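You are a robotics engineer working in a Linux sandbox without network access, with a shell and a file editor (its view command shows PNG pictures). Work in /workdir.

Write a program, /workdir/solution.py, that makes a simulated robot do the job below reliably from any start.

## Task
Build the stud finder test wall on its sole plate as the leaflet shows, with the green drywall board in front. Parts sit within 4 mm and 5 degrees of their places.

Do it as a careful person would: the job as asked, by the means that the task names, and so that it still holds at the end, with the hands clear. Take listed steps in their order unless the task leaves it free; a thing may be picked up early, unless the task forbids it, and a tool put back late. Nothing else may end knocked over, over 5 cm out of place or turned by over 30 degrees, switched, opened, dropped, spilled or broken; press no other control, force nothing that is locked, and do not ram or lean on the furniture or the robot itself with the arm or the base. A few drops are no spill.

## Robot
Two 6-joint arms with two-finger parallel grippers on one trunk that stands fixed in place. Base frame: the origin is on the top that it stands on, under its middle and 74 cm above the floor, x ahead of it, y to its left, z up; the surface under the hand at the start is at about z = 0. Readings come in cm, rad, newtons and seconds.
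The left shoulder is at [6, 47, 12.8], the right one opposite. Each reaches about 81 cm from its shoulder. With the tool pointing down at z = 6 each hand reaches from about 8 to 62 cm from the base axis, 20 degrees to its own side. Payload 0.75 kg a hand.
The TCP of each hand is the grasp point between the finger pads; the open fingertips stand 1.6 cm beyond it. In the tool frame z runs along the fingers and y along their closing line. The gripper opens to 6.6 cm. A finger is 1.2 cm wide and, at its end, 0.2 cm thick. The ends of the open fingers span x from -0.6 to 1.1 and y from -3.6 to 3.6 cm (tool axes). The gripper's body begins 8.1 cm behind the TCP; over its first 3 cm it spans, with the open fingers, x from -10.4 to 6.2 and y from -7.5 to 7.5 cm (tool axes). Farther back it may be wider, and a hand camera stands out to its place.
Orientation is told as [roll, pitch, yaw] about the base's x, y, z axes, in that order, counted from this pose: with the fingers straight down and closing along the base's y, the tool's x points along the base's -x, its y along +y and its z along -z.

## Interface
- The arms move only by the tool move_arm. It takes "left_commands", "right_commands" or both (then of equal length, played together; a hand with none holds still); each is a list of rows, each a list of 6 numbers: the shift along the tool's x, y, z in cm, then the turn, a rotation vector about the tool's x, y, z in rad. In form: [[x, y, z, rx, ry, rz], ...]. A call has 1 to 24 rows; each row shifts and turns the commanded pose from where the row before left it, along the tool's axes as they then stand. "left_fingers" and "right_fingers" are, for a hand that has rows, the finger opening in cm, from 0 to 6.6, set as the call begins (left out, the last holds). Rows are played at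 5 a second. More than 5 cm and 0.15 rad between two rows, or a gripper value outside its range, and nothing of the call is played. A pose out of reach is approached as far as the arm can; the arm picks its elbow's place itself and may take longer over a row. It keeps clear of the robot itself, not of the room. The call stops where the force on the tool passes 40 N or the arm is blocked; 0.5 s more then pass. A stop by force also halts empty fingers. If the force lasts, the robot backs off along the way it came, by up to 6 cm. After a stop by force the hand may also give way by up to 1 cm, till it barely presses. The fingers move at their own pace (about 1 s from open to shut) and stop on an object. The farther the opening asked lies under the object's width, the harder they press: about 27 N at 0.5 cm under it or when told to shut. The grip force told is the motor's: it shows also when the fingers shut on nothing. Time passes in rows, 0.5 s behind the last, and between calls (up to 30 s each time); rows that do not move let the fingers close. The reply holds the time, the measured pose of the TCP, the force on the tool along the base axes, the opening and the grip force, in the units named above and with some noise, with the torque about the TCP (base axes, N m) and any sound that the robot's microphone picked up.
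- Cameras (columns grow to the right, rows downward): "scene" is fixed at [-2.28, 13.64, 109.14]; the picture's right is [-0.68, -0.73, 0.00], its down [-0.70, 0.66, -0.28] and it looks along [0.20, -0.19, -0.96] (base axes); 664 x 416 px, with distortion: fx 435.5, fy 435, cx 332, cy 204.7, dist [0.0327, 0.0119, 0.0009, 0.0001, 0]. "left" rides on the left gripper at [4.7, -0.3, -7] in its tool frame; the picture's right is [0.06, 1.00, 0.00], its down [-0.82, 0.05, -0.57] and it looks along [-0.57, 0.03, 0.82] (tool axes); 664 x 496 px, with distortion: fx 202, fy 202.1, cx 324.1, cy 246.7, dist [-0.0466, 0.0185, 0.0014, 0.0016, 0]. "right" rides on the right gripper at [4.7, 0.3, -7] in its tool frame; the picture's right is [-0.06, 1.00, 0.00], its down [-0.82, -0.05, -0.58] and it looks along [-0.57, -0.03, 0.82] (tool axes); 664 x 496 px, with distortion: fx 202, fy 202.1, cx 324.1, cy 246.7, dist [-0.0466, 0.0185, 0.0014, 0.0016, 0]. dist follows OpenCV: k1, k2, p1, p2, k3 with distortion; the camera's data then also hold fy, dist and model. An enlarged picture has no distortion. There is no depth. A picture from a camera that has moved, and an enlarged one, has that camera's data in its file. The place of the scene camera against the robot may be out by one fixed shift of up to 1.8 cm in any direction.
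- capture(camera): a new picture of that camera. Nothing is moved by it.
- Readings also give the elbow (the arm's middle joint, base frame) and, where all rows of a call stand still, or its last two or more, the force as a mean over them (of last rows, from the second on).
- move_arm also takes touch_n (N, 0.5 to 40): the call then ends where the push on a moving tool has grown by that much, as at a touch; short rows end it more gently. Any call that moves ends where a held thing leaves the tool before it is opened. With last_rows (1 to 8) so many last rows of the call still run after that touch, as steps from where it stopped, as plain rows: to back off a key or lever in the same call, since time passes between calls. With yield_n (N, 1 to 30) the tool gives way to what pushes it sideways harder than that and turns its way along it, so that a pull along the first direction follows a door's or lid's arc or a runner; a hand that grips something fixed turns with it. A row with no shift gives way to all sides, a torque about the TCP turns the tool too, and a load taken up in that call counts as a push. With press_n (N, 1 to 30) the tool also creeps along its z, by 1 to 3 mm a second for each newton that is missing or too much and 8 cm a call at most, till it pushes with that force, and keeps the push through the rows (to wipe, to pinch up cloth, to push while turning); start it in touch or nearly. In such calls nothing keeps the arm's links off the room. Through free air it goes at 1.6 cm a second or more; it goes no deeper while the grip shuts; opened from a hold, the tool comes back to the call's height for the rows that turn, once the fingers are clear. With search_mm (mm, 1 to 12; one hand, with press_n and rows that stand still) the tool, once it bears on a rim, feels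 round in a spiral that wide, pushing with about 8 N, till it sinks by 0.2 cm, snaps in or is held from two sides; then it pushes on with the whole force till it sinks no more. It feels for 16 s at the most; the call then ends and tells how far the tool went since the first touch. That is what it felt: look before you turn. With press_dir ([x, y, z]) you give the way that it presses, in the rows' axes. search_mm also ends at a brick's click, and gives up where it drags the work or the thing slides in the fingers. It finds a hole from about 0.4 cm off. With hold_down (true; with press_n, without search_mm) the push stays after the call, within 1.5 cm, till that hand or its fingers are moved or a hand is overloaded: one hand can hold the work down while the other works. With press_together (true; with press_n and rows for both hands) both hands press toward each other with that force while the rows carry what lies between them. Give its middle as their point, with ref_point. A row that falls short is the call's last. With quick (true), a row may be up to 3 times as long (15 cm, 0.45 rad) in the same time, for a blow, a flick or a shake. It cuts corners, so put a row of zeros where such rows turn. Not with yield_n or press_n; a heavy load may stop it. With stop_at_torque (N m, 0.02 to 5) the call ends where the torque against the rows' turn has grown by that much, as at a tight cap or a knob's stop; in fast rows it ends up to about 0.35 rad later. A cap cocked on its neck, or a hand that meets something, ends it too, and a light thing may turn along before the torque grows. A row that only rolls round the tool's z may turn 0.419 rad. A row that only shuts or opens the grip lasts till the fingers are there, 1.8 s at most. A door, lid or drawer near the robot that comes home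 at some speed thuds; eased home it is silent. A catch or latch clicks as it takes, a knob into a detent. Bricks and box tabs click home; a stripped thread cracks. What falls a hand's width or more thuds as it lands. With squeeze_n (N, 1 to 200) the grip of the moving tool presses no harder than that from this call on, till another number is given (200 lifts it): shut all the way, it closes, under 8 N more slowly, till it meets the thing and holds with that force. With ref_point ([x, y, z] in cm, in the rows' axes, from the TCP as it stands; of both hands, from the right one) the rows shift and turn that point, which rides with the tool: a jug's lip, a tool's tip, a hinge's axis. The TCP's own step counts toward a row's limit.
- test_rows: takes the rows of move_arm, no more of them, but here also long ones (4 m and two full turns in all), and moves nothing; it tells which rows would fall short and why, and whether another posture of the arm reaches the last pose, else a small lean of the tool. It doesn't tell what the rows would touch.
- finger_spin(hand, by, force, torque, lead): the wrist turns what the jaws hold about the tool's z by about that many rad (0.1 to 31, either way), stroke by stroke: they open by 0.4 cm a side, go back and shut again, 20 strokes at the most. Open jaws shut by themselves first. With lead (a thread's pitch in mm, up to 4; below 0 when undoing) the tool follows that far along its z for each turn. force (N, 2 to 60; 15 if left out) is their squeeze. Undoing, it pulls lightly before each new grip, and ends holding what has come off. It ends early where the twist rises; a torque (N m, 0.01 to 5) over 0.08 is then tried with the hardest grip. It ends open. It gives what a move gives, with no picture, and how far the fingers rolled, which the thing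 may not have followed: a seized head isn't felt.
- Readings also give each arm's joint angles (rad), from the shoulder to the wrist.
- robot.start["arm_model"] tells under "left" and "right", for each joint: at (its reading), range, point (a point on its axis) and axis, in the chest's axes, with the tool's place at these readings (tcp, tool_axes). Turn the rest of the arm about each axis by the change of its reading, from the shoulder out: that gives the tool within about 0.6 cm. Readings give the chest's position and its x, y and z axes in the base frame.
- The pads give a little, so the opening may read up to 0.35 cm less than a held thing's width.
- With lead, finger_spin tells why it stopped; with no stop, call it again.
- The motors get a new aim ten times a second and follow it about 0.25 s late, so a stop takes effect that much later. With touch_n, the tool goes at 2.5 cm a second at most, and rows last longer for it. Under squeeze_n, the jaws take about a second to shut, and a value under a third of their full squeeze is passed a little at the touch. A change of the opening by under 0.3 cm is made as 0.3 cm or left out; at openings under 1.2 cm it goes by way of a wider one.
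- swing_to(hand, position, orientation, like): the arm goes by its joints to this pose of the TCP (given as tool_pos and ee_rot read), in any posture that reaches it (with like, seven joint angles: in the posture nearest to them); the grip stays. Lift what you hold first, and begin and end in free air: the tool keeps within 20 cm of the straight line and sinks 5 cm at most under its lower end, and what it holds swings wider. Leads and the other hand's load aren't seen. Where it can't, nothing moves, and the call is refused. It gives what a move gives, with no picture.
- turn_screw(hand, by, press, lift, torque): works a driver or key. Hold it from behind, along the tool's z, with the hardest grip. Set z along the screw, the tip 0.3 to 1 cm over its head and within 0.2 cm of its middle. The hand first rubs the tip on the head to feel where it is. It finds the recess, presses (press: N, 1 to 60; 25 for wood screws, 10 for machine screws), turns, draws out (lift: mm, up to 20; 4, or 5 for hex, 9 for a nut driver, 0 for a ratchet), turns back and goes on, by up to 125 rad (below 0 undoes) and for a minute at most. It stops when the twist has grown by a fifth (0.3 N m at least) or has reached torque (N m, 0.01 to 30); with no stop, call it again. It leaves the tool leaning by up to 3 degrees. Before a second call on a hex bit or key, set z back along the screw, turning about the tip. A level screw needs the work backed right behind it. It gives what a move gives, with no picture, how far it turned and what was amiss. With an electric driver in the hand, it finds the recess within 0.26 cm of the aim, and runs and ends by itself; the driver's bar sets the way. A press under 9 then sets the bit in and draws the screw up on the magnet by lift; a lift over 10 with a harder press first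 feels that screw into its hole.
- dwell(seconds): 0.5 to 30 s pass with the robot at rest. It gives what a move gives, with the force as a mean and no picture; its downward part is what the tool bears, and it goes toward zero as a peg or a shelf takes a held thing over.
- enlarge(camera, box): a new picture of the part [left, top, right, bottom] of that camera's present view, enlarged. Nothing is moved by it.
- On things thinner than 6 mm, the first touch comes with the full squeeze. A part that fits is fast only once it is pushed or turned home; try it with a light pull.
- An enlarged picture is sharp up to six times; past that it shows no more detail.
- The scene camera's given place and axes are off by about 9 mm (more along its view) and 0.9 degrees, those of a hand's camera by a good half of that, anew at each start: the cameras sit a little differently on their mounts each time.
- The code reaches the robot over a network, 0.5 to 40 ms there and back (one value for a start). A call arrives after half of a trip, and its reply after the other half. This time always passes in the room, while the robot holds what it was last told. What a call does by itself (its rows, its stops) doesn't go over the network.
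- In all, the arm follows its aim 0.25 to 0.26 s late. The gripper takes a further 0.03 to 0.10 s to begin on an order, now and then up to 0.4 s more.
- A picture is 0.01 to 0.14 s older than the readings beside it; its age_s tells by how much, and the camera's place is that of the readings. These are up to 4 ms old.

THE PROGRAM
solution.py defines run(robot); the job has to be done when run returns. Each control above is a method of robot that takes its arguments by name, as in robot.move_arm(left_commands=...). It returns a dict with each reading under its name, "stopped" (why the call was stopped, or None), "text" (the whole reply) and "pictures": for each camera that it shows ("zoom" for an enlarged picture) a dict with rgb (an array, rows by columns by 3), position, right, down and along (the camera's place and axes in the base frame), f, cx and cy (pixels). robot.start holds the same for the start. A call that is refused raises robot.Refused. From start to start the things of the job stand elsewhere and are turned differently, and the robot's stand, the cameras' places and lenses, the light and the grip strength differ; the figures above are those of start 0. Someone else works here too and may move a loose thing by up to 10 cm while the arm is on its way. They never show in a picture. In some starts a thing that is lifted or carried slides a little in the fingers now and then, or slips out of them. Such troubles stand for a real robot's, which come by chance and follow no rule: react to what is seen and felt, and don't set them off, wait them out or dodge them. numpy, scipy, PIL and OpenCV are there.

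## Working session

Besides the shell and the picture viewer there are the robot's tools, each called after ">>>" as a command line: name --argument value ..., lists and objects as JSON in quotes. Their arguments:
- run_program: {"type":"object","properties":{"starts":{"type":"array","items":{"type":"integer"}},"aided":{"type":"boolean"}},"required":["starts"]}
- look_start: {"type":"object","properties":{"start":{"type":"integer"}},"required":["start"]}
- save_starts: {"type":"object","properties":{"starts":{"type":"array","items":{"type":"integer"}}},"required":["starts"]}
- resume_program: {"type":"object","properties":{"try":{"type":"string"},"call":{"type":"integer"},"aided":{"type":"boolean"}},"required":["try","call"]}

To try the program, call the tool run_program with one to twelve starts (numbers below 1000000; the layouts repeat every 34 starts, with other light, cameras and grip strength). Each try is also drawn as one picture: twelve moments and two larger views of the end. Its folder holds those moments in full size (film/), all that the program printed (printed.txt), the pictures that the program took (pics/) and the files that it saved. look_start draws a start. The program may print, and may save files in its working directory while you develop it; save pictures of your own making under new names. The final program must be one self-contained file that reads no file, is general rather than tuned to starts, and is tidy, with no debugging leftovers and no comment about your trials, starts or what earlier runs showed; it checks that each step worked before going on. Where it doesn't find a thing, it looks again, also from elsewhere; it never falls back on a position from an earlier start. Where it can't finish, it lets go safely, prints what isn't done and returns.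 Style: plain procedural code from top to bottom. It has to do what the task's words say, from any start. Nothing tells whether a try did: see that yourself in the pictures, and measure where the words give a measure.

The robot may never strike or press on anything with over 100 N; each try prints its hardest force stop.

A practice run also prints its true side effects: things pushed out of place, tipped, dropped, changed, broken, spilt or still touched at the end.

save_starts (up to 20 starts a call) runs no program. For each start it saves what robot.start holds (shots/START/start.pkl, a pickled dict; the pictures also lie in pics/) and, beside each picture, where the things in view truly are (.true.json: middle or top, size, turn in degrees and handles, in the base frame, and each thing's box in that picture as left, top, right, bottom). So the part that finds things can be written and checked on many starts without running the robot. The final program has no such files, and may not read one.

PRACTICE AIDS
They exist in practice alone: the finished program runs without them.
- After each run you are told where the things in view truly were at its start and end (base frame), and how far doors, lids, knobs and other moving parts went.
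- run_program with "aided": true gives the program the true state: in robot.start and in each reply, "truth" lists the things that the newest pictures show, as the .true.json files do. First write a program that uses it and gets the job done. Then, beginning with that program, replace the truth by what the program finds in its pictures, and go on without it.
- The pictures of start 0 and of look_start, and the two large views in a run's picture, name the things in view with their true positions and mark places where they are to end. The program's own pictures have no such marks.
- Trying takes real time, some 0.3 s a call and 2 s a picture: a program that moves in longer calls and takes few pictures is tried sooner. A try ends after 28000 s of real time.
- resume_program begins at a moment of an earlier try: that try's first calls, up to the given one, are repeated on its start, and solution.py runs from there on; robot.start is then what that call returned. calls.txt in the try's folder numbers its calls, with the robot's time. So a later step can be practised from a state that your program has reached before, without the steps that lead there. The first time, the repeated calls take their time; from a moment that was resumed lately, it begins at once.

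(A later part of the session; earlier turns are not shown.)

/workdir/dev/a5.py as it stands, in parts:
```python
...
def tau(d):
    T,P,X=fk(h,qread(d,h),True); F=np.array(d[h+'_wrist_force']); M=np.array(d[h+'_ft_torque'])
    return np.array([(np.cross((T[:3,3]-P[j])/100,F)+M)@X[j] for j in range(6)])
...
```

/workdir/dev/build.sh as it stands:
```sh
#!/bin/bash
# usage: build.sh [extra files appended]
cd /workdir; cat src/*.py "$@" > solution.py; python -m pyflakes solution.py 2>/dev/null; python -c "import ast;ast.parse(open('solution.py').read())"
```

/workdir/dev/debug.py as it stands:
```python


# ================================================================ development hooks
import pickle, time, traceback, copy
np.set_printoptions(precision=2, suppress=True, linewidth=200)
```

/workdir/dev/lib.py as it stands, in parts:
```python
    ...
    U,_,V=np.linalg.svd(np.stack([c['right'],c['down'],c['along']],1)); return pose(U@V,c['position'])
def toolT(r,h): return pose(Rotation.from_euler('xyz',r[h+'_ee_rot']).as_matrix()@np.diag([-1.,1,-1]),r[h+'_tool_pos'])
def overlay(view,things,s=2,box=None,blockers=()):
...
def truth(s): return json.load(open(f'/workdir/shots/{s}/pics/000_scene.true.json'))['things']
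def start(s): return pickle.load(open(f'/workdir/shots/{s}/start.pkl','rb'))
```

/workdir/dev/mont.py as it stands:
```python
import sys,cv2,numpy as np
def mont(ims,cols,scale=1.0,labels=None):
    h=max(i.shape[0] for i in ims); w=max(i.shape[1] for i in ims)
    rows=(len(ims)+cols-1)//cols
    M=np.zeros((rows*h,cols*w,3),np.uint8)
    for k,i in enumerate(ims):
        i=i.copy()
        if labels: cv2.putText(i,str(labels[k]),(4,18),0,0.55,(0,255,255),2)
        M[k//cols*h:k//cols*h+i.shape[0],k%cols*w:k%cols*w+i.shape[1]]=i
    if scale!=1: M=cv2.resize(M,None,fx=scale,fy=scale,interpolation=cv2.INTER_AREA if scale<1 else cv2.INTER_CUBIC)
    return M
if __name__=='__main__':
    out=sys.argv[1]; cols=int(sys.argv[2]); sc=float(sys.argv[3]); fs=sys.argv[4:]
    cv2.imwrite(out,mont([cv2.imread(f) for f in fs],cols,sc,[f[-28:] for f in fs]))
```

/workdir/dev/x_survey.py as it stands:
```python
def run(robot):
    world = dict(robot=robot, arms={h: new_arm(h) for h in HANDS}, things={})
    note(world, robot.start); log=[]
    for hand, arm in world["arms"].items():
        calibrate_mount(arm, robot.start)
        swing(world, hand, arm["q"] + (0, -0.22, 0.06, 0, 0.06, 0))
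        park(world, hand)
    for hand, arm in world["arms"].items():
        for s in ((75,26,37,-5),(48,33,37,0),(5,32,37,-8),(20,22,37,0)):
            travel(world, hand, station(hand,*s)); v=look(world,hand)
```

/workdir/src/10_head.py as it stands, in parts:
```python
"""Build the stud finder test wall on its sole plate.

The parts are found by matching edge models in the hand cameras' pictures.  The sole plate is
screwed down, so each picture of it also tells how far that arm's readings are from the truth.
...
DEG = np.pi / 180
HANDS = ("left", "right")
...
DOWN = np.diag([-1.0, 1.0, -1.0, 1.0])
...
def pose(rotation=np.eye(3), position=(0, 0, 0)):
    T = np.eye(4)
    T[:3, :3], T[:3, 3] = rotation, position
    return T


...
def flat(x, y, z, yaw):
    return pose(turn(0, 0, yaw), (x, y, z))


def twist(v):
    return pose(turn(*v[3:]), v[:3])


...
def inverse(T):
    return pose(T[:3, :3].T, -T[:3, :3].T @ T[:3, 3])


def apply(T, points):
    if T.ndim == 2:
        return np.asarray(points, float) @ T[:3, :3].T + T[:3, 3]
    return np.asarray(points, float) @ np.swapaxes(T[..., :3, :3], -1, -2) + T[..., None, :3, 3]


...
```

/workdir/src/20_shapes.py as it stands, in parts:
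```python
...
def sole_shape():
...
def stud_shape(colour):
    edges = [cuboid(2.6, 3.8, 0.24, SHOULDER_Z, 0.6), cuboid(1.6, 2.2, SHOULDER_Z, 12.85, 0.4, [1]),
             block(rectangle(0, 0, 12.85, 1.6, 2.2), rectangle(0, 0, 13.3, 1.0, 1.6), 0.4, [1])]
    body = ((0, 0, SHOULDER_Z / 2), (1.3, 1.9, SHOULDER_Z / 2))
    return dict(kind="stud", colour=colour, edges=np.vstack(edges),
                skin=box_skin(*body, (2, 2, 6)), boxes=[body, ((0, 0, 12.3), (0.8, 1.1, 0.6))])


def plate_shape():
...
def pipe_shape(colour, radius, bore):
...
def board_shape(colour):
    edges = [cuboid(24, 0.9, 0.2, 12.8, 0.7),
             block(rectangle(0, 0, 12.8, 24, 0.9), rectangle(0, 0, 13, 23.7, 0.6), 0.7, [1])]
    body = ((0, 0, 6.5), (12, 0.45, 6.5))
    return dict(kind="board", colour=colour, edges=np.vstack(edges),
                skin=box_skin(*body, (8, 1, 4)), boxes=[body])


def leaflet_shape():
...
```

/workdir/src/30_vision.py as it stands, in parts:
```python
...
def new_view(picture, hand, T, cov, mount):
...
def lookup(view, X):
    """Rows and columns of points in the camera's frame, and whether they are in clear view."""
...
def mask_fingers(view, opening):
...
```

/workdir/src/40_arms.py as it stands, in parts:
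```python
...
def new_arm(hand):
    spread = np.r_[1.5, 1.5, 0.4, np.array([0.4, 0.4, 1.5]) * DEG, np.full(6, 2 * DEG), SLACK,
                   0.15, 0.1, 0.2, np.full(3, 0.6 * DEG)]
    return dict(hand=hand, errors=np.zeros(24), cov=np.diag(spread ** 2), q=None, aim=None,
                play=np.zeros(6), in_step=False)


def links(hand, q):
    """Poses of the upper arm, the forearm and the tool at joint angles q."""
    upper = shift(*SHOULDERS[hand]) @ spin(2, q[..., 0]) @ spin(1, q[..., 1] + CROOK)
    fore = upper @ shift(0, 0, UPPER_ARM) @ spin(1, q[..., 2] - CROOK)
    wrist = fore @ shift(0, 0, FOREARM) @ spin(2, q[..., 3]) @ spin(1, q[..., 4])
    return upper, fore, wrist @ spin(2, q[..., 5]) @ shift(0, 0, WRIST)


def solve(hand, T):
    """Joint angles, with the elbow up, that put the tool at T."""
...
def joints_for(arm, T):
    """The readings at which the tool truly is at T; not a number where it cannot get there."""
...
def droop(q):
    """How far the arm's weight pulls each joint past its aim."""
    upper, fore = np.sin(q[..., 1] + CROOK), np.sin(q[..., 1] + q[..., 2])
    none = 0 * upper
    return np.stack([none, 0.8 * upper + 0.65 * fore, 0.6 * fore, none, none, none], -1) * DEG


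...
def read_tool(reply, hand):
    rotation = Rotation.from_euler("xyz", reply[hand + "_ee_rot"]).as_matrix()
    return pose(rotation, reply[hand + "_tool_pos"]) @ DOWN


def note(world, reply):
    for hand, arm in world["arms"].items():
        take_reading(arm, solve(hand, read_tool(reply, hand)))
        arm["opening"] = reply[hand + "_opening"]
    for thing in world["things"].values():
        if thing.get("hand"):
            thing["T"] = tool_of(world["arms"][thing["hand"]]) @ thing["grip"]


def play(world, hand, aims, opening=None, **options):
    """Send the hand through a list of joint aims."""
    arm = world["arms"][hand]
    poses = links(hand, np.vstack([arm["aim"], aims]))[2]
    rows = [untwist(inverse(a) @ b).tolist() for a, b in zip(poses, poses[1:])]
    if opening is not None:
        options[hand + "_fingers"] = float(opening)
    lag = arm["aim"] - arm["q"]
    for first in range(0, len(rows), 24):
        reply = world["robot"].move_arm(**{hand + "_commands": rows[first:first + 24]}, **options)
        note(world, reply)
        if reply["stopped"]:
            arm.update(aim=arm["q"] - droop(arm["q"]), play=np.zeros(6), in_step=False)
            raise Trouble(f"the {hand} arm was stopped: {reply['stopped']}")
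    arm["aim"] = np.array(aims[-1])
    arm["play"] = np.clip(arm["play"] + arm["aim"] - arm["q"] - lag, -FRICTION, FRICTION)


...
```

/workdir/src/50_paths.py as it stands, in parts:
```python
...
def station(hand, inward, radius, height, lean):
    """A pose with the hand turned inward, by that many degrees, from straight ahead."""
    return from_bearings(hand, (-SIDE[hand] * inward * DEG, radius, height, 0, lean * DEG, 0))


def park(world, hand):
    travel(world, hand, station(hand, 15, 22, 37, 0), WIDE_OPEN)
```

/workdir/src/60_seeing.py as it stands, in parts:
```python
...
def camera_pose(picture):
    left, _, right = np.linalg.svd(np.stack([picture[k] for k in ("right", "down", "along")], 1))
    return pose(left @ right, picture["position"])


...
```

>>> run_program --starts '[0,3,7,9,11,12,14,18,25,26]' --aided true

```text
start 0: the program crashed; ended at 15 s after 7 calls; force stops 0; side effects: none; picture: runs/010_start0/film.png
truly, at the start (base frame, cm): pine stud middle [20.7, 16.9, 6.7], turned -128.0 degrees; steel stud middle [37.3, 32.7, 6.7], turned -95.0 degrees; pine stud middle [42.8, 10.5, 6.7], turned -111.0 degrees; top plate middle [11.1, 22.5, 0.9], turned 105.0 degrees; copper pipe middle [12.1, -23.0, 8.5], turned -51.0 degrees; white pipe middle [16.1, -28.1, 8.5], turned -51.0 degrees; blue conduit middle [20.2, -33.2, 8.5], turned -51.0 degrees; drywall board middle [43.9, -34.0, 7.3], turned -104.0 degrees; plywood board middle [49.7, -35.4, 7.3], turned -104.0 degrees; board stand middle [46.8, -34.7, 1.3], turned -104.0 degrees; pipe block middle [16.1, -28.1, 1.5], turned -51.0 degrees; test wall leaflet middle [58.1, 6.8, 13.3], turned -89.0 degrees; sanding block middle [67.0, -33.0, 1.5], turned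 -98.0 degrees; parts bin middle [63.0, -59.0, 6.3], turned -86.0 degrees
truly, at the end (base frame, cm): pine stud middle [20.7, 16.9, 6.7], turned -128.0 degrees; steel stud middle [37.3, 32.7, 6.7], turned -95.0 degrees; pine stud middle [42.8, 10.5, 6.7], turned -111.0 degrees; top plate middle [11.1, 22.5, 0.9], turned 105.0 degrees; copper pipe middle [12.1, -23.0, 8.5], turned -51.0 degrees; white pipe middle [16.1, -28.1, 8.5], turned -51.0 degrees; blue conduit middle [20.2, -33.2, 8.5], turned -51.0 degrees; drywall board middle [43.9, -34.0, 7.3], turned -104.0 degrees; plywood board middle [49.7, -35.4, 7.3], turned -104.0 degrees; pipe block middle [16.1, -28.1, 1.5], turned -51.0 degrees; board stand middle [46.8, -34.7, 1.3], turned -104.0 degrees
Traceback (most recent call last):
  File "solution.py", line 902, in run
    travel(world, hand, station(hand,*s)); v=look(world,hand)
    ~~~~~~^^^^^^^^^^^^^^^^^^^^^^^^^^^^^^^
  File "solution.py", line 840, in travel
    legs = route(world, hand, goal, max(arm["opening"], opening or 0))
  File "solution.py", line 804, in route
    raise Trouble(f"the {hand} arm cannot reach")
<run_path>.Trouble: the left arm cannot reach

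start 3: the program crashed; ended at 18 s after 7 calls; force stops 0; side effects: none; picture: runs/010_start3/film.png
truly, at the start (base frame, cm): pine stud middle [31.4, 29.0, 6.7], turned -97.0 degrees; steel stud middle [30.6, 36.3, 6.7], turned 68.0 degrees; pine stud middle [32.6, 18.5, 6.7], turned -134.0 degrees; top plate middle [18.2, 24.8, 0.9], turned -62.0 degrees; copper pipe middle [15.6, -21.8, 8.5], turned -68.0 degrees; white pipe middle [18.1, -27.8, 8.5], turned -68.0 degrees; blue conduit middle [20.5, -33.8, 8.5], turned -68.0 degrees; drywall board middle [32.7, -37.7, 7.3], turned -102.0 degrees; plywood board middle [38.6, -38.9, 7.3], turned -102.0 degrees; test wall leaflet middle [48.8, 5.7, 13.3], turned -83.0 degrees; board stand middle [35.6, -38.3, 1.3], turned -102.0 degrees; pipe block middle [18.1, -27.8, 1.5], turned -68.0 degrees; sanding block middle [67.0, -33.0, 1.5], turned -98.0 degrees
truly, at the end (base frame, cm): pine stud middle [31.4, 29.0, 6.7], turned -97.0 degrees; steel stud middle [30.6, 36.3, 6.7], turned 68.0 degrees; pine stud middle [32.6, 18.5, 6.7], turned -134.0 degrees; top plate middle [18.2, 24.8, 0.9], turned -62.0 degrees; copper pipe middle [15.6, -21.8, 8.5], turned -68.0 degrees; white pipe middle [18.1, -27.8, 8.5], turned -68.0 degrees; blue conduit middle [20.5, -33.8, 8.5], turned -68.0 degrees; drywall board middle [32.7, -37.7, 7.3], turned -102.0 degrees; plywood board middle [38.6, -38.9, 7.3], turned -102.0 degrees; board stand middle [35.6, -38.3, 1.3], turned -102.0 degrees; pipe block middle [18.1, -27.8, 1.5], turned -68.0 degrees
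Traceback (most recent call last):
  File "solution.py", line 902, in run
    travel(world, hand, station(hand,*s)); v=look(world,hand)
    ~~~~~~^^^^^^^^^^^^^^^^^^^^^^^^^^^^^^^
  File "solution.py", line 840, in travel
    legs = route(world, hand, goal, max(arm["opening"], opening or 0))
  File "solution.py", line 804, in route
    raise Trouble(f"the {hand} arm cannot reach")
<run_path>.Trouble: the left arm cannot reach

start 7: the program crashed; ended at 14 s after 6 calls; force stops 0; side effects: none; picture: runs/010_start7/film.png
truly, at the start (base frame, cm): pine stud middle [20.8, 33.4, 6.7], turned -89.0 degrees; steel stud middle [30.0, 56.8, 6.7], turned -80.0 degrees; pine stud middle [32.9, 43.0, 6.7], turned 18.0 degrees; top plate middle [20.8, 50.2, 0.9], turned -77.0 degrees; copper pipe middle [15.3, 0.7, 8.5], turned -74.0 degrees; white pipe middle [17.1, -5.6, 8.5], turned -74.0 degrees; blue conduit middle [18.9, -11.8, 8.5], turned -74.0 degrees; drywall board middle [30.3, -19.7, 7.3], turned -92.0 degrees; plywood board middle [36.3, -19.9, 7.3], turned -92.0 degrees; pipe block middle [17.1, -5.6, 1.5], turned -74.0 degrees; board stand middle [33.3, -19.8, 1.3], turned -92.0 degrees; test wall leaflet middle [54.1, 23.8, 13.3], turned -87.0 degrees; sanding block middle [67.0, -13.0, 1.5], turned -98.0 degrees
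truly, at the end (base frame, cm): pine stud middle [20.8, 33.4, 6.7], turned -89.0 degrees; steel stud middle [30.0, 56.8, 6.7], turned -80.0 degrees; pine stud middle [32.9, 43.0, 6.7], turned 18.0 degrees; top plate middle [20.8, 50.2, 0.9], turned -77.0 degrees; copper pipe middle [15.3, 0.7, 8.5], turned -74.0 degrees; white pipe middle [17.1, -5.6, 8.5], turned -74.0 degrees; blue conduit middle [18.9, -11.8, 8.5], turned -74.0 degrees; drywall board middle [30.3, -19.7, 7.3], turned -92.0 degrees; plywood board middle [36.3, -19.9, 7.3], turned -92.0 degrees; board stand middle [33.3, -19.8, 1.3], turned -92.0 degrees; test wall leaflet middle [54.1, 23.8, 13.3], turned -87.0 degrees
Traceback (most recent call last):
  File "solution.py", line 902, in run
    travel(world, hand, station(hand,*s)); v=look(world,hand)
    ~~~~~~^^^^^^^^^^^^^^^^^^^^^^^^^^^^^^^
  File "solution.py", line 840, in travel
    legs = route(world, hand, goal, max(arm["opening"], opening or 0))
  File "solution.py", line 804, in route
    raise Trouble(f"the {hand} arm cannot reach")
<run_path>.Trouble: the left arm cannot reach

start 9: the program crashed; ended at 13 s after 6 calls; force stops 0; side effects: none; picture: runs/010_start9/film.png
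truly, at the start (base frame, cm): pine stud middle [31.1, 25.0, 6.7], turned -71.0 degrees; steel stud middle [38.9, 37.3, 6.7], turned -83.0 degrees; pine stud middle [25.0, 17.8, 6.7], turned 5.0 degrees; top plate middle [8.1, 21.6, 0.9], turned 49.0 degrees; copper pipe middle [24.1, -29.6, 8.5], turned -97.0 degrees; white pipe middle [23.2, -36.1, 8.5], turned -97.0 degrees; blue conduit middle [21.8, -41.8, 8.5], turned -99.0 degrees; drywall board middle [36.8, -33.3, 7.3], turned -125.0 degrees; plywood board middle [41.7, -36.8, 7.3], turned -125.0 degrees; test wall leaflet middle [55.8, 9.7, 13.3], turned -89.0 degrees; board stand middle [39.2, -35.1, 1.3], turned -125.0 degrees; pipe block middle [23.2, -36.1, 1.5], turned -97.0 degrees; parts bin middle [63.0, -59.0, 6.3], turned -86.0 degrees; sanding block middle [67.0, -33.0, 1.5], turned -98.0 degrees
truly, at the end (base frame, cm): pine stud middle [31.1, 25.0, 6.7], turned -71.0 degrees; steel stud middle [38.9, 37.3, 6.7], turned -83.0 degrees; pine stud middle [25.0, 17.8, 6.7], turned 5.0 degrees; top plate middle [8.1, 21.6, 0.9], turned 49.0 degrees; copper pipe middle [24.1, -29.6, 8.5], turned -97.0 degrees; white pipe middle [23.2, -36.1, 8.5], turned -97.0 degrees; blue conduit middle [21.8, -41.8, 8.5], turned -99.0 degrees; drywall board middle [36.8, -33.3, 7.3], turned -125.0 degrees; plywood board middle [41.7, -36.8, 7.3], turned -125.0 degrees; pipe block middle [23.2, -36.1, 1.5], turned -97.0 degrees; board stand middle [39.2, -35.1, 1.3], turned -125.0 degrees
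Traceback (most recent call last):
  File "solution.py", line 902, in run
    travel(world, hand, station(hand,*s)); v=look(world,hand)
    ~~~~~~^^^^^^^^^^^^^^^^^^^^^^^^^^^^^^^
  File "solution.py", line 840, in travel
    legs = route(world, hand, goal, max(arm["opening"], opening or 0))
  File "solution.py", line 804, in route
    raise Trouble(f"the {hand} arm cannot reach")
<run_path>.Trouble: the left arm cannot reach

start 11: the program crashed; ended at 9 s after 5 calls; force stops 0; side effects: none; picture: runs/010_start11/film.png
truly, at the start (base frame, cm): pine stud middle [42.1, 4.9, 6.7], turned -95.0 degrees; steel stud middle [40.1, 13.4, 6.7], turned -163.0 degrees; pine stud middle [34.4, 10.3, 6.7], turned -172.0 degrees; top plate middle [19.7, 20.7, 0.9], turned -74.0 degrees; copper pipe middle [26.5, -40.3, 8.5], turned -87.0 degrees; white pipe middle [26.8, -46.8, 8.5], turned -87.0 degrees; blue conduit middle [27.2, -53.3, 8.5], turned -87.0 degrees; drywall board middle [38.4, -40.2, 7.3], turned -83.0 degrees; plywood board middle [44.3, -39.5, 7.3], turned -83.0 degrees; pipe block middle [26.8, -46.8, 1.5], turned -87.0 degrees; board stand middle [41.4, -39.9, 1.3], turned -83.0 degrees; sanding block middle [67.0, -43.0, 1.5], turned -98.0 degrees
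truly, at the end (base frame, cm): pine stud middle [42.1, 4.9, 6.7], turned -95.0 degrees; steel stud middle [40.1, 13.4, 6.7], turned -163.0 degrees; pine stud middle [34.4, 10.3, 6.7], turned -172.0 degrees; top plate middle [19.7, 20.7, 0.9], turned -74.0 degrees; copper pipe middle [26.5, -40.3, 8.5], turned -87.0 degrees; white pipe middle [26.8, -46.8, 8.5], turned -87.0 degrees; blue conduit middle [27.2, -53.3, 8.5], turned -87.0 degrees; drywall board middle [38.4, -40.2, 7.3], turned -83.0 degrees; plywood board middle [44.3, -39.5, 7.3], turned -83.0 degrees; pipe block middle [26.8, -46.8, 1.5], turned -87.0 degrees; board stand middle [41.4, -39.9, 1.3], turned -83.0 degrees
Traceback (most recent call last):
  File "solution.py", line 902, in run
    travel(world, hand, station(hand,*s)); v=look(world,hand)
    ~~~~~~^^^^^^^^^^^^^^^^^^^^^^^^^^^^^^^
  File "solution.py", line 840, in travel
    legs = route(world, hand, goal, max(arm["opening"], opening or 0))
  File "solution.py", line 804, in route
    raise Trouble(f"the {hand} arm cannot reach")
<run_path>.Trouble: the left arm cannot reach

start 12: the program crashed; ended at 16 s after 7 calls; force stops 0; side effects: none; picture: runs/010_start12/film.png
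truly, at the start (base frame, cm): pine stud middle [34.6, 51.0, 6.7], turned -100.0 degrees; steel stud middle [43.1, 48.8, 6.7], turned -150.0 degrees; pine stud middle [21.2, 30.0, 6.7], turned -47.0 degrees; top plate middle [20.0, 52.2, 0.9], turned -85.0 degrees; copper pipe middle [22.4, -11.3, 8.5], turned -118.0 degrees; white pipe middle [19.3, -17.0, 8.5], turned -118.0 degrees; blue conduit middle [16.3, -22.7, 8.5], turned -118.0 degrees; drywall board middle [39.9, -8.8, 7.3], turned -122.0 degrees; plywood board middle [45.0, -12.0, 7.3], turned -122.0 degrees; board stand middle [42.4, -10.4, 1.3], turned -122.0 degrees; pipe block middle [19.3, -17.0, 1.5], turned -118.0 degrees; test wall leaflet middle [59.9, 31.8, 13.3], turned -98.0 degrees; sanding block middle [67.0, -13.0, 1.5], turned -98.0 degrees
truly, at the end (base frame, cm): pine stud middle [34.6, 51.0, 6.7], turned -100.0 degrees; steel stud middle [43.1, 48.8, 6.7], turned -150.0 degrees; pine stud middle [21.2, 30.0, 6.7], turned -47.0 degrees; top plate middle [20.0, 52.2, 0.9], turned -85.0 degrees; copper pipe middle [22.4, -11.3, 8.5], turned -118.0 degrees; white pipe middle [19.3, -17.0, 8.5], turned -118.0 degrees; blue conduit middle [16.3, -22.7, 8.5], turned -118.0 degrees; drywall board middle [39.9, -8.8, 7.3], turned -122.0 degrees; plywood board middle [45.0, -12.0, 7.3], turned -122.0 degrees; pipe block middle [19.3, -17.0, 1.5], turned -118.0 degrees; test wall leaflet middle [59.9, 31.8, 13.3], turned -98.0 degrees
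Traceback (most recent call last):
  File "solution.py", line 902, in run
    travel(world, hand, station(hand,*s)); v=look(world,hand)
    ~~~~~~^^^^^^^^^^^^^^^^^^^^^^^^^^^^^^^
  File "solution.py", line 840, in travel
    legs = route(world, hand, goal, max(arm["opening"], opening or 0))
  File "solution.py", line 804, in route
    raise Trouble(f"the {hand} arm cannot reach")
<run_path>.Trouble: the left arm cannot reach

start 14: the program crashed; ended at 15 s after 7 calls; force stops 0; side effects: none; picture: runs/010_start14/film.png
truly, at the start (base frame, cm): pine stud middle [24.3, 31.4, 6.7], turned -82.0 degrees; steel stud middle [22.5, 38.6, 6.7], turned -113.0 degrees; pine stud middle [19.7, 22.0, 6.7], turned -136.0 degrees; top plate middle [-2.6, 27.2, 0.9], turned -31.0 degrees; copper pipe middle [3.9, -13.6, 8.5], turned -84.0 degrees; white pipe middle [4.6, -20.1, 8.5], turned -84.0 degrees; blue conduit middle [5.3, -26.5, 8.5], turned -84.0 degrees; drywall board middle [26.4, -33.0, 7.3], turned -85.0 degrees; plywood board middle [31.7, -32.8, 7.3], turned -85.0 degrees; test wall leaflet middle [45.0, 20.2, 13.3], turned -69.0 degrees; board stand middle [28.7, -33.1, 1.3], turned -85.0 degrees; sanding block middle [57.0, -28.0, 1.5], turned -98.0 degrees; pipe block middle [4.6, -20.1, 1.5], turned -84.0 degrees; parts bin middle [53.0, -54.0, 6.3], turned -86.0 degrees
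truly, at the end (base frame, cm): pine stud middle [24.3, 31.4, 6.7], turned -82.0 degrees; steel stud middle [22.5, 38.6, 6.7], turned -113.0 degrees; pine stud middle [19.7, 22.0, 6.7], turned -136.0 degrees; top plate middle [-2.6, 27.2, 0.9], turned -31.0 degrees; copper pipe middle [3.9, -13.6, 8.5], turned -84.0 degrees; white pipe middle [4.6, -20.1, 8.5], turned -84.0 degrees; blue conduit middle [5.3, -26.5, 8.5], turned -84.0 degrees; drywall board middle [26.4, -33.0, 7.3], turned -85.0 degrees; plywood board middle [31.7, -32.8, 7.3], turned -85.0 degrees; board stand middle [28.7, -33.1, 1.3], turned -85.0 degrees; test wall leaflet middle [45.0, 20.2, 13.3], turned -69.0 degrees; parts bin middle [53.0, -54.0, 6.3], turned -86.0 degrees
Traceback (most recent call last):
  File "solution.py", line 902, in run
    travel(world, hand, station(hand,*s)); v=look(world,hand)
    ~~~~~~^^^^^^^^^^^^^^^^^^^^^^^^^^^^^^^
  File "solution.py", line 840, in travel
    legs = route(world, hand, goal, max(arm["opening"], opening or 0))
  File "solution.py", line 804, in route
    raise Trouble(f"the {hand} arm cannot reach")
<run_path>.Trouble: the left arm cannot reach

start 18: the program crashed; ended at 14 s after 6 calls; force stops 0; side effects: none; picture: runs/010_start18/film.png
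truly, at the start (base frame, cm): pine stud middle [33.7, 19.7, 6.7], turned -65.0 degrees; steel stud middle [42.6, 26.8, 6.7], turned 52.0 degrees; pine stud middle [40.8, 3.4, 6.7], turned 170.0 degrees; top plate middle [18.5, 21.1, 0.9], turned 59.0 degrees; copper pipe middle [29.1, -41.0, 8.5], turned -122.0 degrees; white pipe middle [25.7, -46.5, 8.5], turned -122.0 degrees; blue conduit middle [22.3, -52.0, 8.5], turned -122.0 degrees; drywall board middle [42.1, -47.1, 7.3], turned -83.0 degrees; plywood board middle [48.1, -46.4, 7.3], turned -83.0 degrees; test wall leaflet middle [55.4, -8.8, 13.3], turned -90.0 degrees; pipe block middle [25.7, -46.5, 1.5], turned -122.0 degrees; board stand middle [45.1, -46.8, 1.3], turned -83.0 degrees
truly, at the end (base frame, cm): pine stud middle [33.7, 19.7, 6.7], turned -65.0 degrees; steel stud middle [42.6, 26.8, 6.7], turned 52.0 degrees; pine stud middle [40.8, 3.4, 6.7], turned 170.0 degrees; top plate middle [18.5, 21.1, 0.9], turned 59.0 degrees; copper pipe middle [29.1, -41.0, 8.5], turned -122.0 degrees; white pipe middle [25.7, -46.5, 8.5], turned -122.0 degrees; blue conduit middle [22.3, -52.0, 8.5], turned -122.0 degrees; drywall board middle [42.1, -47.1, 7.3], turned -83.0 degrees; plywood board middle [48.1, -46.4, 7.3], turned -83.0 degrees; pipe block middle [25.7, -46.5, 1.5], turned -122.0 degrees; board stand middle [45.1, -46.8, 1.3], turned -83.0 degrees
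Traceback (most recent call last):
  File "solution.py", line 902, in run
    travel(world, hand, station(hand,*s)); v=look(world,hand)
    ~~~~~~^^^^^^^^^^^^^^^^^^^^^^^^^^^^^^^
  File "solution.py", line 840, in travel
    legs = route(world, hand, goal, max(arm["opening"], opening or 0))
  File "solution.py", line 804, in route
    raise Trouble(f"the {hand} arm cannot reach")
<run_path>.Trouble: the left arm cannot reach

start 25: the program crashed; ended at 15 s after 6 calls; force stops 0; side effects: none; picture: runs/010_start25/film.png
truly, at the start (base frame, cm): pine stud middle [25.3, 29.0, 6.7], turned -14.0 degrees; steel stud middle [46.4, 36.6, 6.7], turned -97.0 degrees; pine stud middle [40.5, 25.3, 6.7], turned 55.0 degrees; top plate middle [10.5, 26.2, 0.9], turned -115.0 degrees; copper pipe middle [25.0, -19.7, 8.5], turned -128.0 degrees; white pipe middle [21.1, -24.8, 8.5], turned -128.0 degrees; blue conduit middle [17.1, -30.0, 8.5], turned -128.0 degrees; drywall board middle [38.3, -23.0, 7.3], turned -92.0 degrees; plywood board middle [44.3, -23.2, 7.3], turned -92.0 degrees; board stand middle [41.3, -23.1, 1.3], turned -92.0 degrees; pipe block middle [21.1, -24.8, 1.5], turned -128.0 degrees; test wall leaflet middle [60.7, 6.2, 13.3], turned -88.0 degrees; sanding block middle [67.0, -23.0, 1.5], turned -98.0 degrees
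truly, at the end (base frame, cm): pine stud middle [25.3, 29.0, 6.7], turned -14.0 degrees; steel stud middle [46.4, 36.6, 6.7], turned -97.0 degrees; pine stud middle [40.5, 25.3, 6.7], turned 55.0 degrees; top plate middle [10.5, 26.2, 0.9], turned -115.0 degrees; copper pipe middle [25.0, -19.7, 8.5], turned -128.0 degrees; white pipe middle [21.1, -24.8, 8.5], turned -128.0 degrees; blue conduit middle [17.1, -30.0, 8.5], turned -128.0 degrees; drywall board middle [38.3, -23.0, 7.3], turned -92.0 degrees; plywood board middle [44.3, -23.2, 7.3], turned -92.0 degrees; pipe block middle [21.1, -24.8, 1.5], turned -128.0 degrees; board stand middle [41.3, -23.1, 1.3], turned -92.0 degrees
Traceback (most recent call last):
  File "solution.py", line 902, in run
    travel(world, hand, station(hand,*s)); v=look(world,hand)
    ~~~~~~^^^^^^^^^^^^^^^^^^^^^^^^^^^^^^^
  File "solution.py", line 840, in travel
    legs = route(world, hand, goal, max(arm["opening"], opening or 0))
  File "solution.py", line 804, in route
    raise Trouble(f"the {hand} arm cannot reach")
<run_path>.Trouble: the left arm cannot reach

start 26: the program crashed; ended at 15 s after 6 calls; force stops 0; side effects: none; picture: runs/010_start26/film.png
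truly, at the start (base frame, cm): pine stud middle [16.2, 16.0, 6.7], turned -29.0 degrees; steel stud middle [22.6, 33.8, 6.7], turned -54.0 degrees; pine stud middle [22.9, 18.2, 6.7], turned -111.0 degrees; top plate middle [1.1, 21.1, 0.9], turned -119.0 degrees; copper pipe middle [8.1, -18.6, 8.5], turned -69.0 degrees; white pipe middle [10.4, -24.6, 8.5], turned -69.0 degrees; blue conduit middle [12.8, -30.7, 8.5], turned -69.0 degrees; drywall board middle [27.6, -34.8, 7.3], turned -80.0 degrees; plywood board middle [33.6, -33.7, 7.3], turned -80.0 degrees; test wall leaflet middle [43.8, 4.7, 13.3], turned -101.0 degrees; board stand middle [30.6, -34.3, 1.3], turned -80.0 degrees; sanding block middle [57.0, -33.0, 1.5], turned -98.0 degrees; pipe block middle [10.4, -24.6, 1.5], turned -69.0 degrees; parts bin middle [53.0, -59.0, 6.3], turned -86.0 degrees
truly, at the end (base frame, cm): pine stud middle [16.2, 16.0, 6.7], turned -29.0 degrees; steel stud middle [22.6, 33.8, 6.7], turned -54.0 degrees; pine stud middle [22.9, 18.2, 6.7], turned -111.0 degrees; top plate middle [1.1, 21.1, 0.9], turned -119.0 degrees; copper pipe middle [8.1, -18.6, 8.5], turned -69.0 degrees; white pipe middle [10.4, -24.6, 8.5], turned -69.0 degrees; blue conduit middle [12.8, -30.7, 8.5], turned -69.0 degrees; drywall board middle [27.6, -34.8, 7.3], turned -80.0 degrees; plywood board middle [33.6, -33.7, 7.3], turned -80.0 degrees; board stand middle [30.6, -34.3, 1.3], turned -80.0 degrees; pipe block middle [10.4, -24.6, 1.5], turned -69.0 degrees
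Traceback (most recent call last):
  File "solution.py", line 902, in run
    travel(world, hand, station(hand,*s)); v=look(world,hand)
    ~~~~~~^^^^^^^^^^^^^^^^^^^^^^^^^^^^^^^
  File "solution.py", line 840, in travel
    legs = route(world, hand, goal, max(arm["opening"], opening or 0))
  File "solution.py", line 804, in route
    raise Trouble(f"the {hand} arm cannot reach")
<run_path>.Trouble: the left arm cannot reach
```

```bash
cd /workdir/dev && cat >> lib.py <<'E'
SOLES=pickle.load(open('/workdir/dev/soles.pkl','rb'))
def true_things(s):
    out={}; k=0
    for t in truth(s%34):
        n=t['name']; c=t['centre']; y=t['yaw']*DEG; z=t['foot_top_z'][0]
        if n=='pine stud': k+=1; out[f'pine stud {k}']=dict(shape=stud_shape('pine'),T=flat(c[0],c[1],0,y))
        elif n=='steel stud': out[n]=dict(shape=stud_shape('steel'),T=flat(c[0],c[1],0,y))
        elif n=='top plate': out[n]=dict(shape=plate_shape(),T=flat(c[0],c[1],0,y))
        elif n=='copper pipe': out[n]=dict(shape=pipe_shape('copper',.8,.68),T=flat(c[0],c[1],.6,y))
        elif n=='white pipe': out[n]=dict(shape=pipe_shape('white',1.225,1.),T=flat(c[0],c[1],.6,y))
        elif n=='blue conduit': out[n]=dict(shape=pipe_shape('blue',.8,.62),T=flat(c[0],c[1],.6,y))
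        elif n=='drywall board': out[n]=dict(shape=board_shape('green'),T=flat(c[0],c[1],.8,y))
        elif n=='plywood board': out[n]=dict(shape=board_shape('plywood'),T=flat(c[0],c[1],.8,y))
        elif 'leaflet' in n: out['leaflet']=dict(shape=leaflet_shape(),T=flat(c[0],c[1],0,y))
    out['sole plate']=dict(shape=sole_shape(),T=flat(*SOLES[s%34],0,-90*DEG))
    return out
E
cat > cov1.py <<'E'
from lib import *
st=start(0); TT=[true_things(s) for s in range(34)]
for h in HANDS:
    arm=new_arm(h); mount=inverse(read_tool(st,h))@camera_pose(st['pictures'][h]); v=new_view(st['pictures'][h],h,np.eye(4),None,mount); mask_fingers(v,6.6)
    v['clear']=cv2.erode(v['clear'],np.ones((15,15)),borderValue=0)
    names=['pine stud 1','pine stud 2','steel stud','top plate','sole plate'] if h=='left' else ['copper pipe','white pipe','blue conduit','drywall board','plywood board','sole plate']
    P=[apply(t[n]['T'],t[n]['shape']['edges'][np.linspace(0,len(t[n]['shape']['edges'])-1,30).astype(int),:3]) for t in TT for n in names]; P=np.array(P)
    C=[];V=[]
    for inw,r,z,lean in itertools.product(range(0,91,15),(16,20,24,28,32,36),(31,34),(-5,0,8)):
        T=station(h,inw,r,z,lean); q=joints_for(arm,T)
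        if np.isnan(q).any() or q[4]>2.03: continue
        X=apply(inverse(T@mount),P); V.append(lookup(v,X)[2].mean(1)**3); C.append((inw,r,z,lean))
    V=np.array(V); f=lambda S:np.mean(1-np.exp(-1.2*V[S].sum(0)))
    for n in (3,4):
        S=list(range(n))
        for it in range(4):
            for i in range(n): S[i]=max(range(len(C)),key=lambda j:f(S[:i]+[j]+S[i+1:]))
        print(h,[C[j] for j in S],round(f(S),3),np.sort(V[S].sum(0))[:8])
    for S in ([(15,20,31,0),(45,24,31,0),(75,24,31,0),(25,32,31,0)],):
        S=[C.index(c) for c in S if c in C]; print(len(S),round(f(S),3),np.sort(V[S].sum(0))[:8])
E
python cov1.py
```

```text
left [(60, 20, 34, 8), (75, 28, 34, -5), (45, 16, 34, 0)] 0.918 [0.41 0.56 0.94 1.   1.1  1.3  1.34 1.39]
left [(75, 28, 34, -5), (60, 20, 34, 8), (45, 16, 31, -5), (60, 16, 34, 8)] 0.962 [0.73 0.88 1.   1.33 1.68 1.7  1.95 1.95]
3 0.839 [0.43 0.68 0.73 0.73 0.75 0.77 0.79 0.79]
right [(60, 24, 34, 8), (30, 20, 34, 8), (60, 20, 34, 8)] 0.888 [0.7  0.77 0.77 0.78 0.89 0.9  0.91 0.93]
right [(30, 16, 34, 8), (60, 24, 34, 8), (30, 32, 34, 8), (60, 20, 34, 8)] 0.944 [0.96 1.   1.   1.   1.   1.39 1.4  1.42]
3 0.818 [0.52 0.52 0.52 0.6  0.61 0.66 0.66 0.66]
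```

```bash
cd /workdir && sed -i 's/station(hand, 15, 22, 37, 0)/station(hand, 25, 18, 34, 3)/' src/50_paths.py && sed -i 's/((75,26,37,-5),(48,33,37,0),(5,32,37,-8),(20,22,37,0))/((75,26,33,-2),(55,20,34,8),(28,31,34,6),(25,18,34,3))/' dev/x_survey.py && dev/build.sh dev/debug.py dev/x_survey.py && cd dev && cat > mock.py <<'E'
# kinematic stand-in for the robot, for checking plans offline
from lib import *
class Mock:
    class Refused(Exception): pass
    def __init__(s,n):
        s.start=start(n%34); s.T={h:read_tool(s.start,h) for h in HANDS}; s.o={h:6.6 for h in HANDS}; s.calls=0; s.rows=0; s.width={}
    def reply(s):
        s.calls+=1; r=dict(stopped=None,text='')
        for h in HANDS:
            q=solve(h,s.T[h]); T=links(h,q+droop(q))[2]
            r[h+'_tool_pos']=T[:3,3]; r[h+'_ee_rot']=Rotation.from_matrix((T@DOWN)[:3,:3]).as_euler('xyz'); r[h+'_opening']=max(s.o[h],s.width.get(h,0)); r[h+'_wrist_force']=[0,0,0]
        return r
    def swing_to(s,hand,position,orientation,like=None):
        s.T[hand]=pose(Rotation.from_euler('xyz',orientation).as_matrix(),position)@DOWN; return s.reply()
    def move_arm(s,**k):
        for h in HANDS:
            rows=k.get(h+'_commands',[]); assert len(rows)<=24; s.rows+=len(rows)
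            for r in rows:
                assert np.linalg.norm(r[:3])<=5 and np.linalg.norm(r[3:])<=.15,r
                s.T[h]=s.T[h]@twist(np.array(r))
            if h+'_fingers' in k: s.o[h]=k[h+'_fingers']
        return s.reply()
    def capture(s,camera): return dict(pictures=s.start['pictures'])
E
python - <<'E'
from mock import *
exec(open('x_survey.py').read())
for n in (0,18,24,12):
    m=Mock(n); t=time.time(); run(m); print(m.calls,m.rows,time.time()-t)
E
```

```text
18 162 1.4691011905670166
19 170 1.7325694561004639
17 136 1.572906732559204
18 160 2.654743194580078
```

>>> run_program --starts '[0,3,7,9,11,14,18]' --aided true

```text
start 0: the program ran to its end; ended at 44 s after 26 calls; force stops 0; side effects: none; picture: runs/011_start0/film.png
truly, at the start (base frame, cm): pine stud middle [20.7, 16.9, 6.7], turned -128.0 degrees; steel stud middle [37.3, 32.7, 6.7], turned -95.0 degrees; pine stud middle [42.8, 10.5, 6.7], turned -111.0 degrees; top plate middle [11.1, 22.5, 0.9], turned 105.0 degrees; copper pipe middle [12.1, -23.0, 8.5], turned -51.0 degrees; white pipe middle [16.1, -28.1, 8.5], turned -51.0 degrees; blue conduit middle [20.2, -33.2, 8.5], turned -51.0 degrees; drywall board middle [43.9, -34.0, 7.3], turned -104.0 degrees; plywood board middle [49.7, -35.4, 7.3], turned -104.0 degrees; board stand middle [46.8, -34.7, 1.3], turned -104.0 degrees; pipe block middle [16.1, -28.1, 1.5], turned -51.0 degrees; test wall leaflet middle [58.1, 6.8, 13.3], turned -89.0 degrees; sanding block middle [67.0, -33.0, 1.5], turned -98.0 degrees; parts bin middle [63.0, -59.0, 6.3], turned -86.0 degrees
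truly, at the end (base frame, cm): pine stud middle [20.7, 16.9, 6.7], turned -128.0 degrees; steel stud middle [37.3, 32.7, 6.7], turned -95.0 degrees; pine stud middle [42.8, 10.5, 6.7], turned -111.0 degrees; top plate middle [11.1, 22.5, 0.9], turned 105.0 degrees; copper pipe middle [12.1, -23.0, 8.5], turned -51.0 degrees; white pipe middle [16.1, -28.1, 8.5], turned -51.0 degrees; blue conduit middle [20.2, -33.2, 8.5], turned -51.0 degrees; drywall board middle [43.9, -34.0, 7.3], turned -104.0 degrees; plywood board middle [49.7, -35.4, 7.3], turned -104.0 degrees; pipe block middle [16.1, -28.1, 1.5], turned -51.0 degrees; board stand middle [46.8, -34.7, 1.3], turned -104.0 degrees

start 3: the program ran to its end; ended at 46 s after 26 calls; force stops 0; side effects: none; picture: runs/011_start3/film.png
truly, at the start (base frame, cm): pine stud middle [31.4, 29.0, 6.7], turned -97.0 degrees; steel stud middle [30.6, 36.3, 6.7], turned 68.0 degrees; pine stud middle [32.6, 18.5, 6.7], turned -134.0 degrees; top plate middle [18.2, 24.8, 0.9], turned -62.0 degrees; copper pipe middle [15.6, -21.8, 8.5], turned -68.0 degrees; white pipe middle [18.1, -27.8, 8.5], turned -68.0 degrees; blue conduit middle [20.5, -33.8, 8.5], turned -68.0 degrees; drywall board middle [32.7, -37.7, 7.3], turned -102.0 degrees; plywood board middle [38.6, -38.9, 7.3], turned -102.0 degrees; test wall leaflet middle [48.8, 5.7, 13.3], turned -83.0 degrees; board stand middle [35.6, -38.3, 1.3], turned -102.0 degrees; pipe block middle [18.1, -27.8, 1.5], turned -68.0 degrees; sanding block middle [67.0, -33.0, 1.5], turned -98.0 degrees
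truly, at the end (base frame, cm): pine stud middle [31.4, 29.0, 6.7], turned -97.0 degrees; steel stud middle [30.6, 36.3, 6.7], turned 68.0 degrees; pine stud middle [32.6, 18.5, 6.7], turned -134.0 degrees; top plate middle [18.2, 24.8, 0.9], turned -62.0 degrees; copper pipe middle [15.6, -21.8, 8.5], turned -68.0 degrees; white pipe middle [18.1, -27.8, 8.5], turned -68.0 degrees; blue conduit middle [20.5, -33.8, 8.5], turned -68.0 degrees; drywall board middle [32.7, -37.7, 7.3], turned -102.0 degrees; plywood board middle [38.6, -38.9, 7.3], turned -102.0 degrees; pipe block middle [18.1, -27.8, 1.5], turned -68.0 degrees; board stand middle [35.6, -38.3, 1.3], turned -102.0 degrees

start 7: the program ran to its end; ended at 48 s after 28 calls; force stops 0; side effects: none; picture: runs/011_start7/film.png
truly, at the start (base frame, cm): pine stud middle [20.8, 33.4, 6.7], turned -89.0 degrees; steel stud middle [30.0, 56.8, 6.7], turned -80.0 degrees; pine stud middle [32.9, 43.0, 6.7], turned 18.0 degrees; top plate middle [20.8, 50.2, 0.9], turned -77.0 degrees; copper pipe middle [15.3, 0.7, 8.5], turned -74.0 degrees; white pipe middle [17.1, -5.6, 8.5], turned -74.0 degrees; blue conduit middle [18.9, -11.8, 8.5], turned -74.0 degrees; drywall board middle [30.3, -19.7, 7.3], turned -92.0 degrees; plywood board middle [36.3, -19.9, 7.3], turned -92.0 degrees; pipe block middle [17.1, -5.6, 1.5], turned -74.0 degrees; board stand middle [33.3, -19.8, 1.3], turned -92.0 degrees; test wall leaflet middle [54.1, 23.8, 13.3], turned -87.0 degrees; sanding block middle [67.0, -13.0, 1.5], turned -98.0 degrees
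truly, at the end (base frame, cm): pine stud middle [20.8, 33.4, 6.7], turned -89.0 degrees; steel stud middle [30.0, 56.8, 6.7], turned -80.0 degrees; pine stud middle [32.9, 43.0, 6.7], turned 18.0 degrees; top plate middle [20.8, 50.2, 0.9], turned -77.0 degrees; copper pipe middle [15.3, 0.7, 8.5], turned -74.0 degrees; white pipe middle [17.1, -5.6, 8.5], turned -74.0 degrees; blue conduit middle [18.9, -11.8, 8.5], turned -74.0 degrees; drywall board middle [30.3, -19.7, 7.3], turned -92.0 degrees; plywood board middle [36.3, -19.9, 7.3], turned -92.0 degrees; board stand middle [33.3, -19.8, 1.3], turned -92.0 degrees; test wall leaflet middle [54.1, 23.8, 13.3], turned -87.0 degrees

start 9: the program ran to its end; ended at 45 s after 26 calls; force stops 0; side effects: none; picture: runs/011_start9/film.png
truly, at the start (base frame, cm): pine stud middle [31.1, 25.0, 6.7], turned -71.0 degrees; steel stud middle [38.9, 37.3, 6.7], turned -83.0 degrees; pine stud middle [25.0, 17.8, 6.7], turned 5.0 degrees; top plate middle [8.1, 21.6, 0.9], turned 49.0 degrees; copper pipe middle [24.1, -29.6, 8.5], turned -97.0 degrees; white pipe middle [23.2, -36.1, 8.5], turned -97.0 degrees; blue conduit middle [21.8, -41.8, 8.5], turned -99.0 degrees; drywall board middle [36.8, -33.3, 7.3], turned -125.0 degrees; plywood board middle [41.7, -36.8, 7.3], turned -125.0 degrees; test wall leaflet middle [55.8, 9.7, 13.3], turned -89.0 degrees; board stand middle [39.2, -35.1, 1.3], turned -125.0 degrees; pipe block middle [23.2, -36.1, 1.5], turned -97.0 degrees; parts bin middle [63.0, -59.0, 6.3], turned -86.0 degrees; sanding block middle [67.0, -33.0, 1.5], turned -98.0 degrees
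truly, at the end (base frame, cm): pine stud middle [31.1, 25.0, 6.7], turned -71.0 degrees; steel stud middle [38.9, 37.3, 6.7], turned -83.0 degrees; pine stud middle [25.0, 17.8, 6.7], turned 5.0 degrees; top plate middle [8.1, 21.6, 0.9], turned 49.0 degrees; copper pipe middle [24.1, -29.6, 8.5], turned -97.0 degrees; white pipe middle [23.2, -36.1, 8.5], turned -97.0 degrees; blue conduit middle [21.8, -41.8, 8.5], turned -99.0 degrees; drywall board middle [36.8, -33.3, 7.3], turned -125.0 degrees; plywood board middle [41.7, -36.8, 7.3], turned -125.0 degrees; pipe block middle [23.2, -36.1, 1.5], turned -97.0 degrees; board stand middle [39.2, -35.1, 1.3], turned -125.0 degrees

start 11: the program ran to its end; ended at 38 s after 24 calls; force stops 0; side effects: none; picture: runs/011_start11/film.png
truly, at the start (base frame, cm): pine stud middle [42.1, 4.9, 6.7], turned -95.0 degrees; steel stud middle [40.1, 13.4, 6.7], turned -163.0 degrees; pine stud middle [34.4, 10.3, 6.7], turned -172.0 degrees; top plate middle [19.7, 20.7, 0.9], turned -74.0 degrees; copper pipe middle [26.5, -40.3, 8.5], turned -87.0 degrees; white pipe middle [26.8, -46.8, 8.5], turned -87.0 degrees; blue conduit middle [27.2, -53.3, 8.5], turned -87.0 degrees; drywall board middle [38.4, -40.2, 7.3], turned -83.0 degrees; plywood board middle [44.3, -39.5, 7.3], turned -83.0 degrees; pipe block middle [26.8, -46.8, 1.5], turned -87.0 degrees; board stand middle [41.4, -39.9, 1.3], turned -83.0 degrees; sanding block middle [67.0, -43.0, 1.5], turned -98.0 degrees
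truly, at the end (base frame, cm): pine stud middle [42.1, 4.9, 6.7], turned -95.0 degrees; steel stud middle [40.1, 13.4, 6.7], turned -163.0 degrees; pine stud middle [34.4, 10.3, 6.7], turned -172.0 degrees; top plate middle [19.7, 20.7, 0.9], turned -74.0 degrees; copper pipe middle [26.5, -40.3, 8.5], turned -87.0 degrees; white pipe middle [26.8, -46.8, 8.5], turned -87.0 degrees; blue conduit middle [27.2, -53.3, 8.5], turned -87.0 degrees; drywall board middle [38.4, -40.2, 7.3], turned -83.0 degrees; plywood board middle [44.3, -39.5, 7.3], turned -83.0 degrees; pipe block middle [26.8, -46.8, 1.5], turned -87.0 degrees; board stand middle [41.4, -39.9, 1.3], turned -83.0 degrees

start 14: the program ran to its end; ended at 45 s after 26 calls; force stops 0; side effects: none; picture: runs/011_start14/film.png
truly, at the start (base frame, cm): pine stud middle [24.3, 31.4, 6.7], turned -82.0 degrees; steel stud middle [22.5, 38.6, 6.7], turned -113.0 degrees; pine stud middle [19.7, 22.0, 6.7], turned -136.0 degrees; top plate middle [-2.6, 27.2, 0.9], turned -31.0 degrees; copper pipe middle [3.9, -13.6, 8.5], turned -84.0 degrees; white pipe middle [4.6, -20.1, 8.5], turned -84.0 degrees; blue conduit middle [5.3, -26.5, 8.5], turned -84.0 degrees; drywall board middle [26.4, -33.0, 7.3], turned -85.0 degrees; plywood board middle [31.7, -32.8, 7.3], turned -85.0 degrees; test wall leaflet middle [45.0, 20.2, 13.3], turned -69.0 degrees; board stand middle [28.7, -33.1, 1.3], turned -85.0 degrees; sanding block middle [57.0, -28.0, 1.5], turned -98.0 degrees; pipe block middle [4.6, -20.1, 1.5], turned -84.0 degrees; parts bin middle [53.0, -54.0, 6.3], turned -86.0 degrees
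truly, at the end (base frame, cm): pine stud middle [24.3, 31.4, 6.7], turned -82.0 degrees; steel stud middle [22.5, 38.6, 6.7], turned -113.0 degrees; pine stud middle [19.7, 22.0, 6.7], turned -136.0 degrees; top plate middle [-2.6, 27.2, 0.9], turned -31.0 degrees; copper pipe middle [3.9, -13.6, 8.5], turned -84.0 degrees; white pipe middle [4.6, -20.1, 8.5], turned -84.0 degrees; blue conduit middle [5.3, -26.5, 8.5], turned -84.0 degrees; drywall board middle [26.4, -33.0, 7.3], turned -85.0 degrees; plywood board middle [31.7, -32.8, 7.3], turned -85.0 degrees; board stand middle [28.7, -33.1, 1.3], turned -85.0 degrees; test wall leaflet middle [45.0, 20.2, 13.3], turned -69.0 degrees; pipe block middle [4.6, -20.1, 1.5], turned -84.0 degrees

start 18: the program ran to its end; ended at 47 s after 27 calls; force stops 0; side effects: none; picture: runs/011_start18/film.png
truly, at the start (base frame, cm): pine stud middle [33.7, 19.7, 6.7], turned -65.0 degrees; steel stud middle [42.6, 26.8, 6.7], turned 52.0 degrees; pine stud middle [40.8, 3.4, 6.7], turned 170.0 degrees; top plate middle [18.5, 21.1, 0.9], turned 59.0 degrees; copper pipe middle [29.1, -41.0, 8.5], turned -122.0 degrees; white pipe middle [25.7, -46.5, 8.5], turned -122.0 degrees; blue conduit middle [22.3, -52.0, 8.5], turned -122.0 degrees; drywall board middle [42.1, -47.1, 7.3], turned -83.0 degrees; plywood board middle [48.1, -46.4, 7.3], turned -83.0 degrees; test wall leaflet middle [55.4, -8.8, 13.3], turned -90.0 degrees; pipe block middle [25.7, -46.5, 1.5], turned -122.0 degrees; board stand middle [45.1, -46.8, 1.3], turned -83.0 degrees
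truly, at the end (base frame, cm): pine stud middle [33.7, 19.7, 6.7], turned -65.0 degrees; steel stud middle [42.6, 26.8, 6.7], turned 52.0 degrees; pine stud middle [40.8, 3.4, 6.7], turned 170.0 degrees; top plate middle [18.5, 21.1, 0.9], turned 59.0 degrees; copper pipe middle [29.1, -41.0, 8.5], turned -122.0 degrees; white pipe middle [25.7, -46.5, 8.5], turned -122.0 degrees; blue conduit middle [22.3, -52.0, 8.5], turned -122.0 degrees; drywall board middle [42.1, -47.1, 7.3], turned -83.0 degrees; plywood board middle [48.1, -46.4, 7.3], turned -83.0 degrees; pipe block middle [25.7, -46.5, 1.5], turned -122.0 degrees; board stand middle [45.1, -46.8, 1.3], turned -83.0 degrees
```

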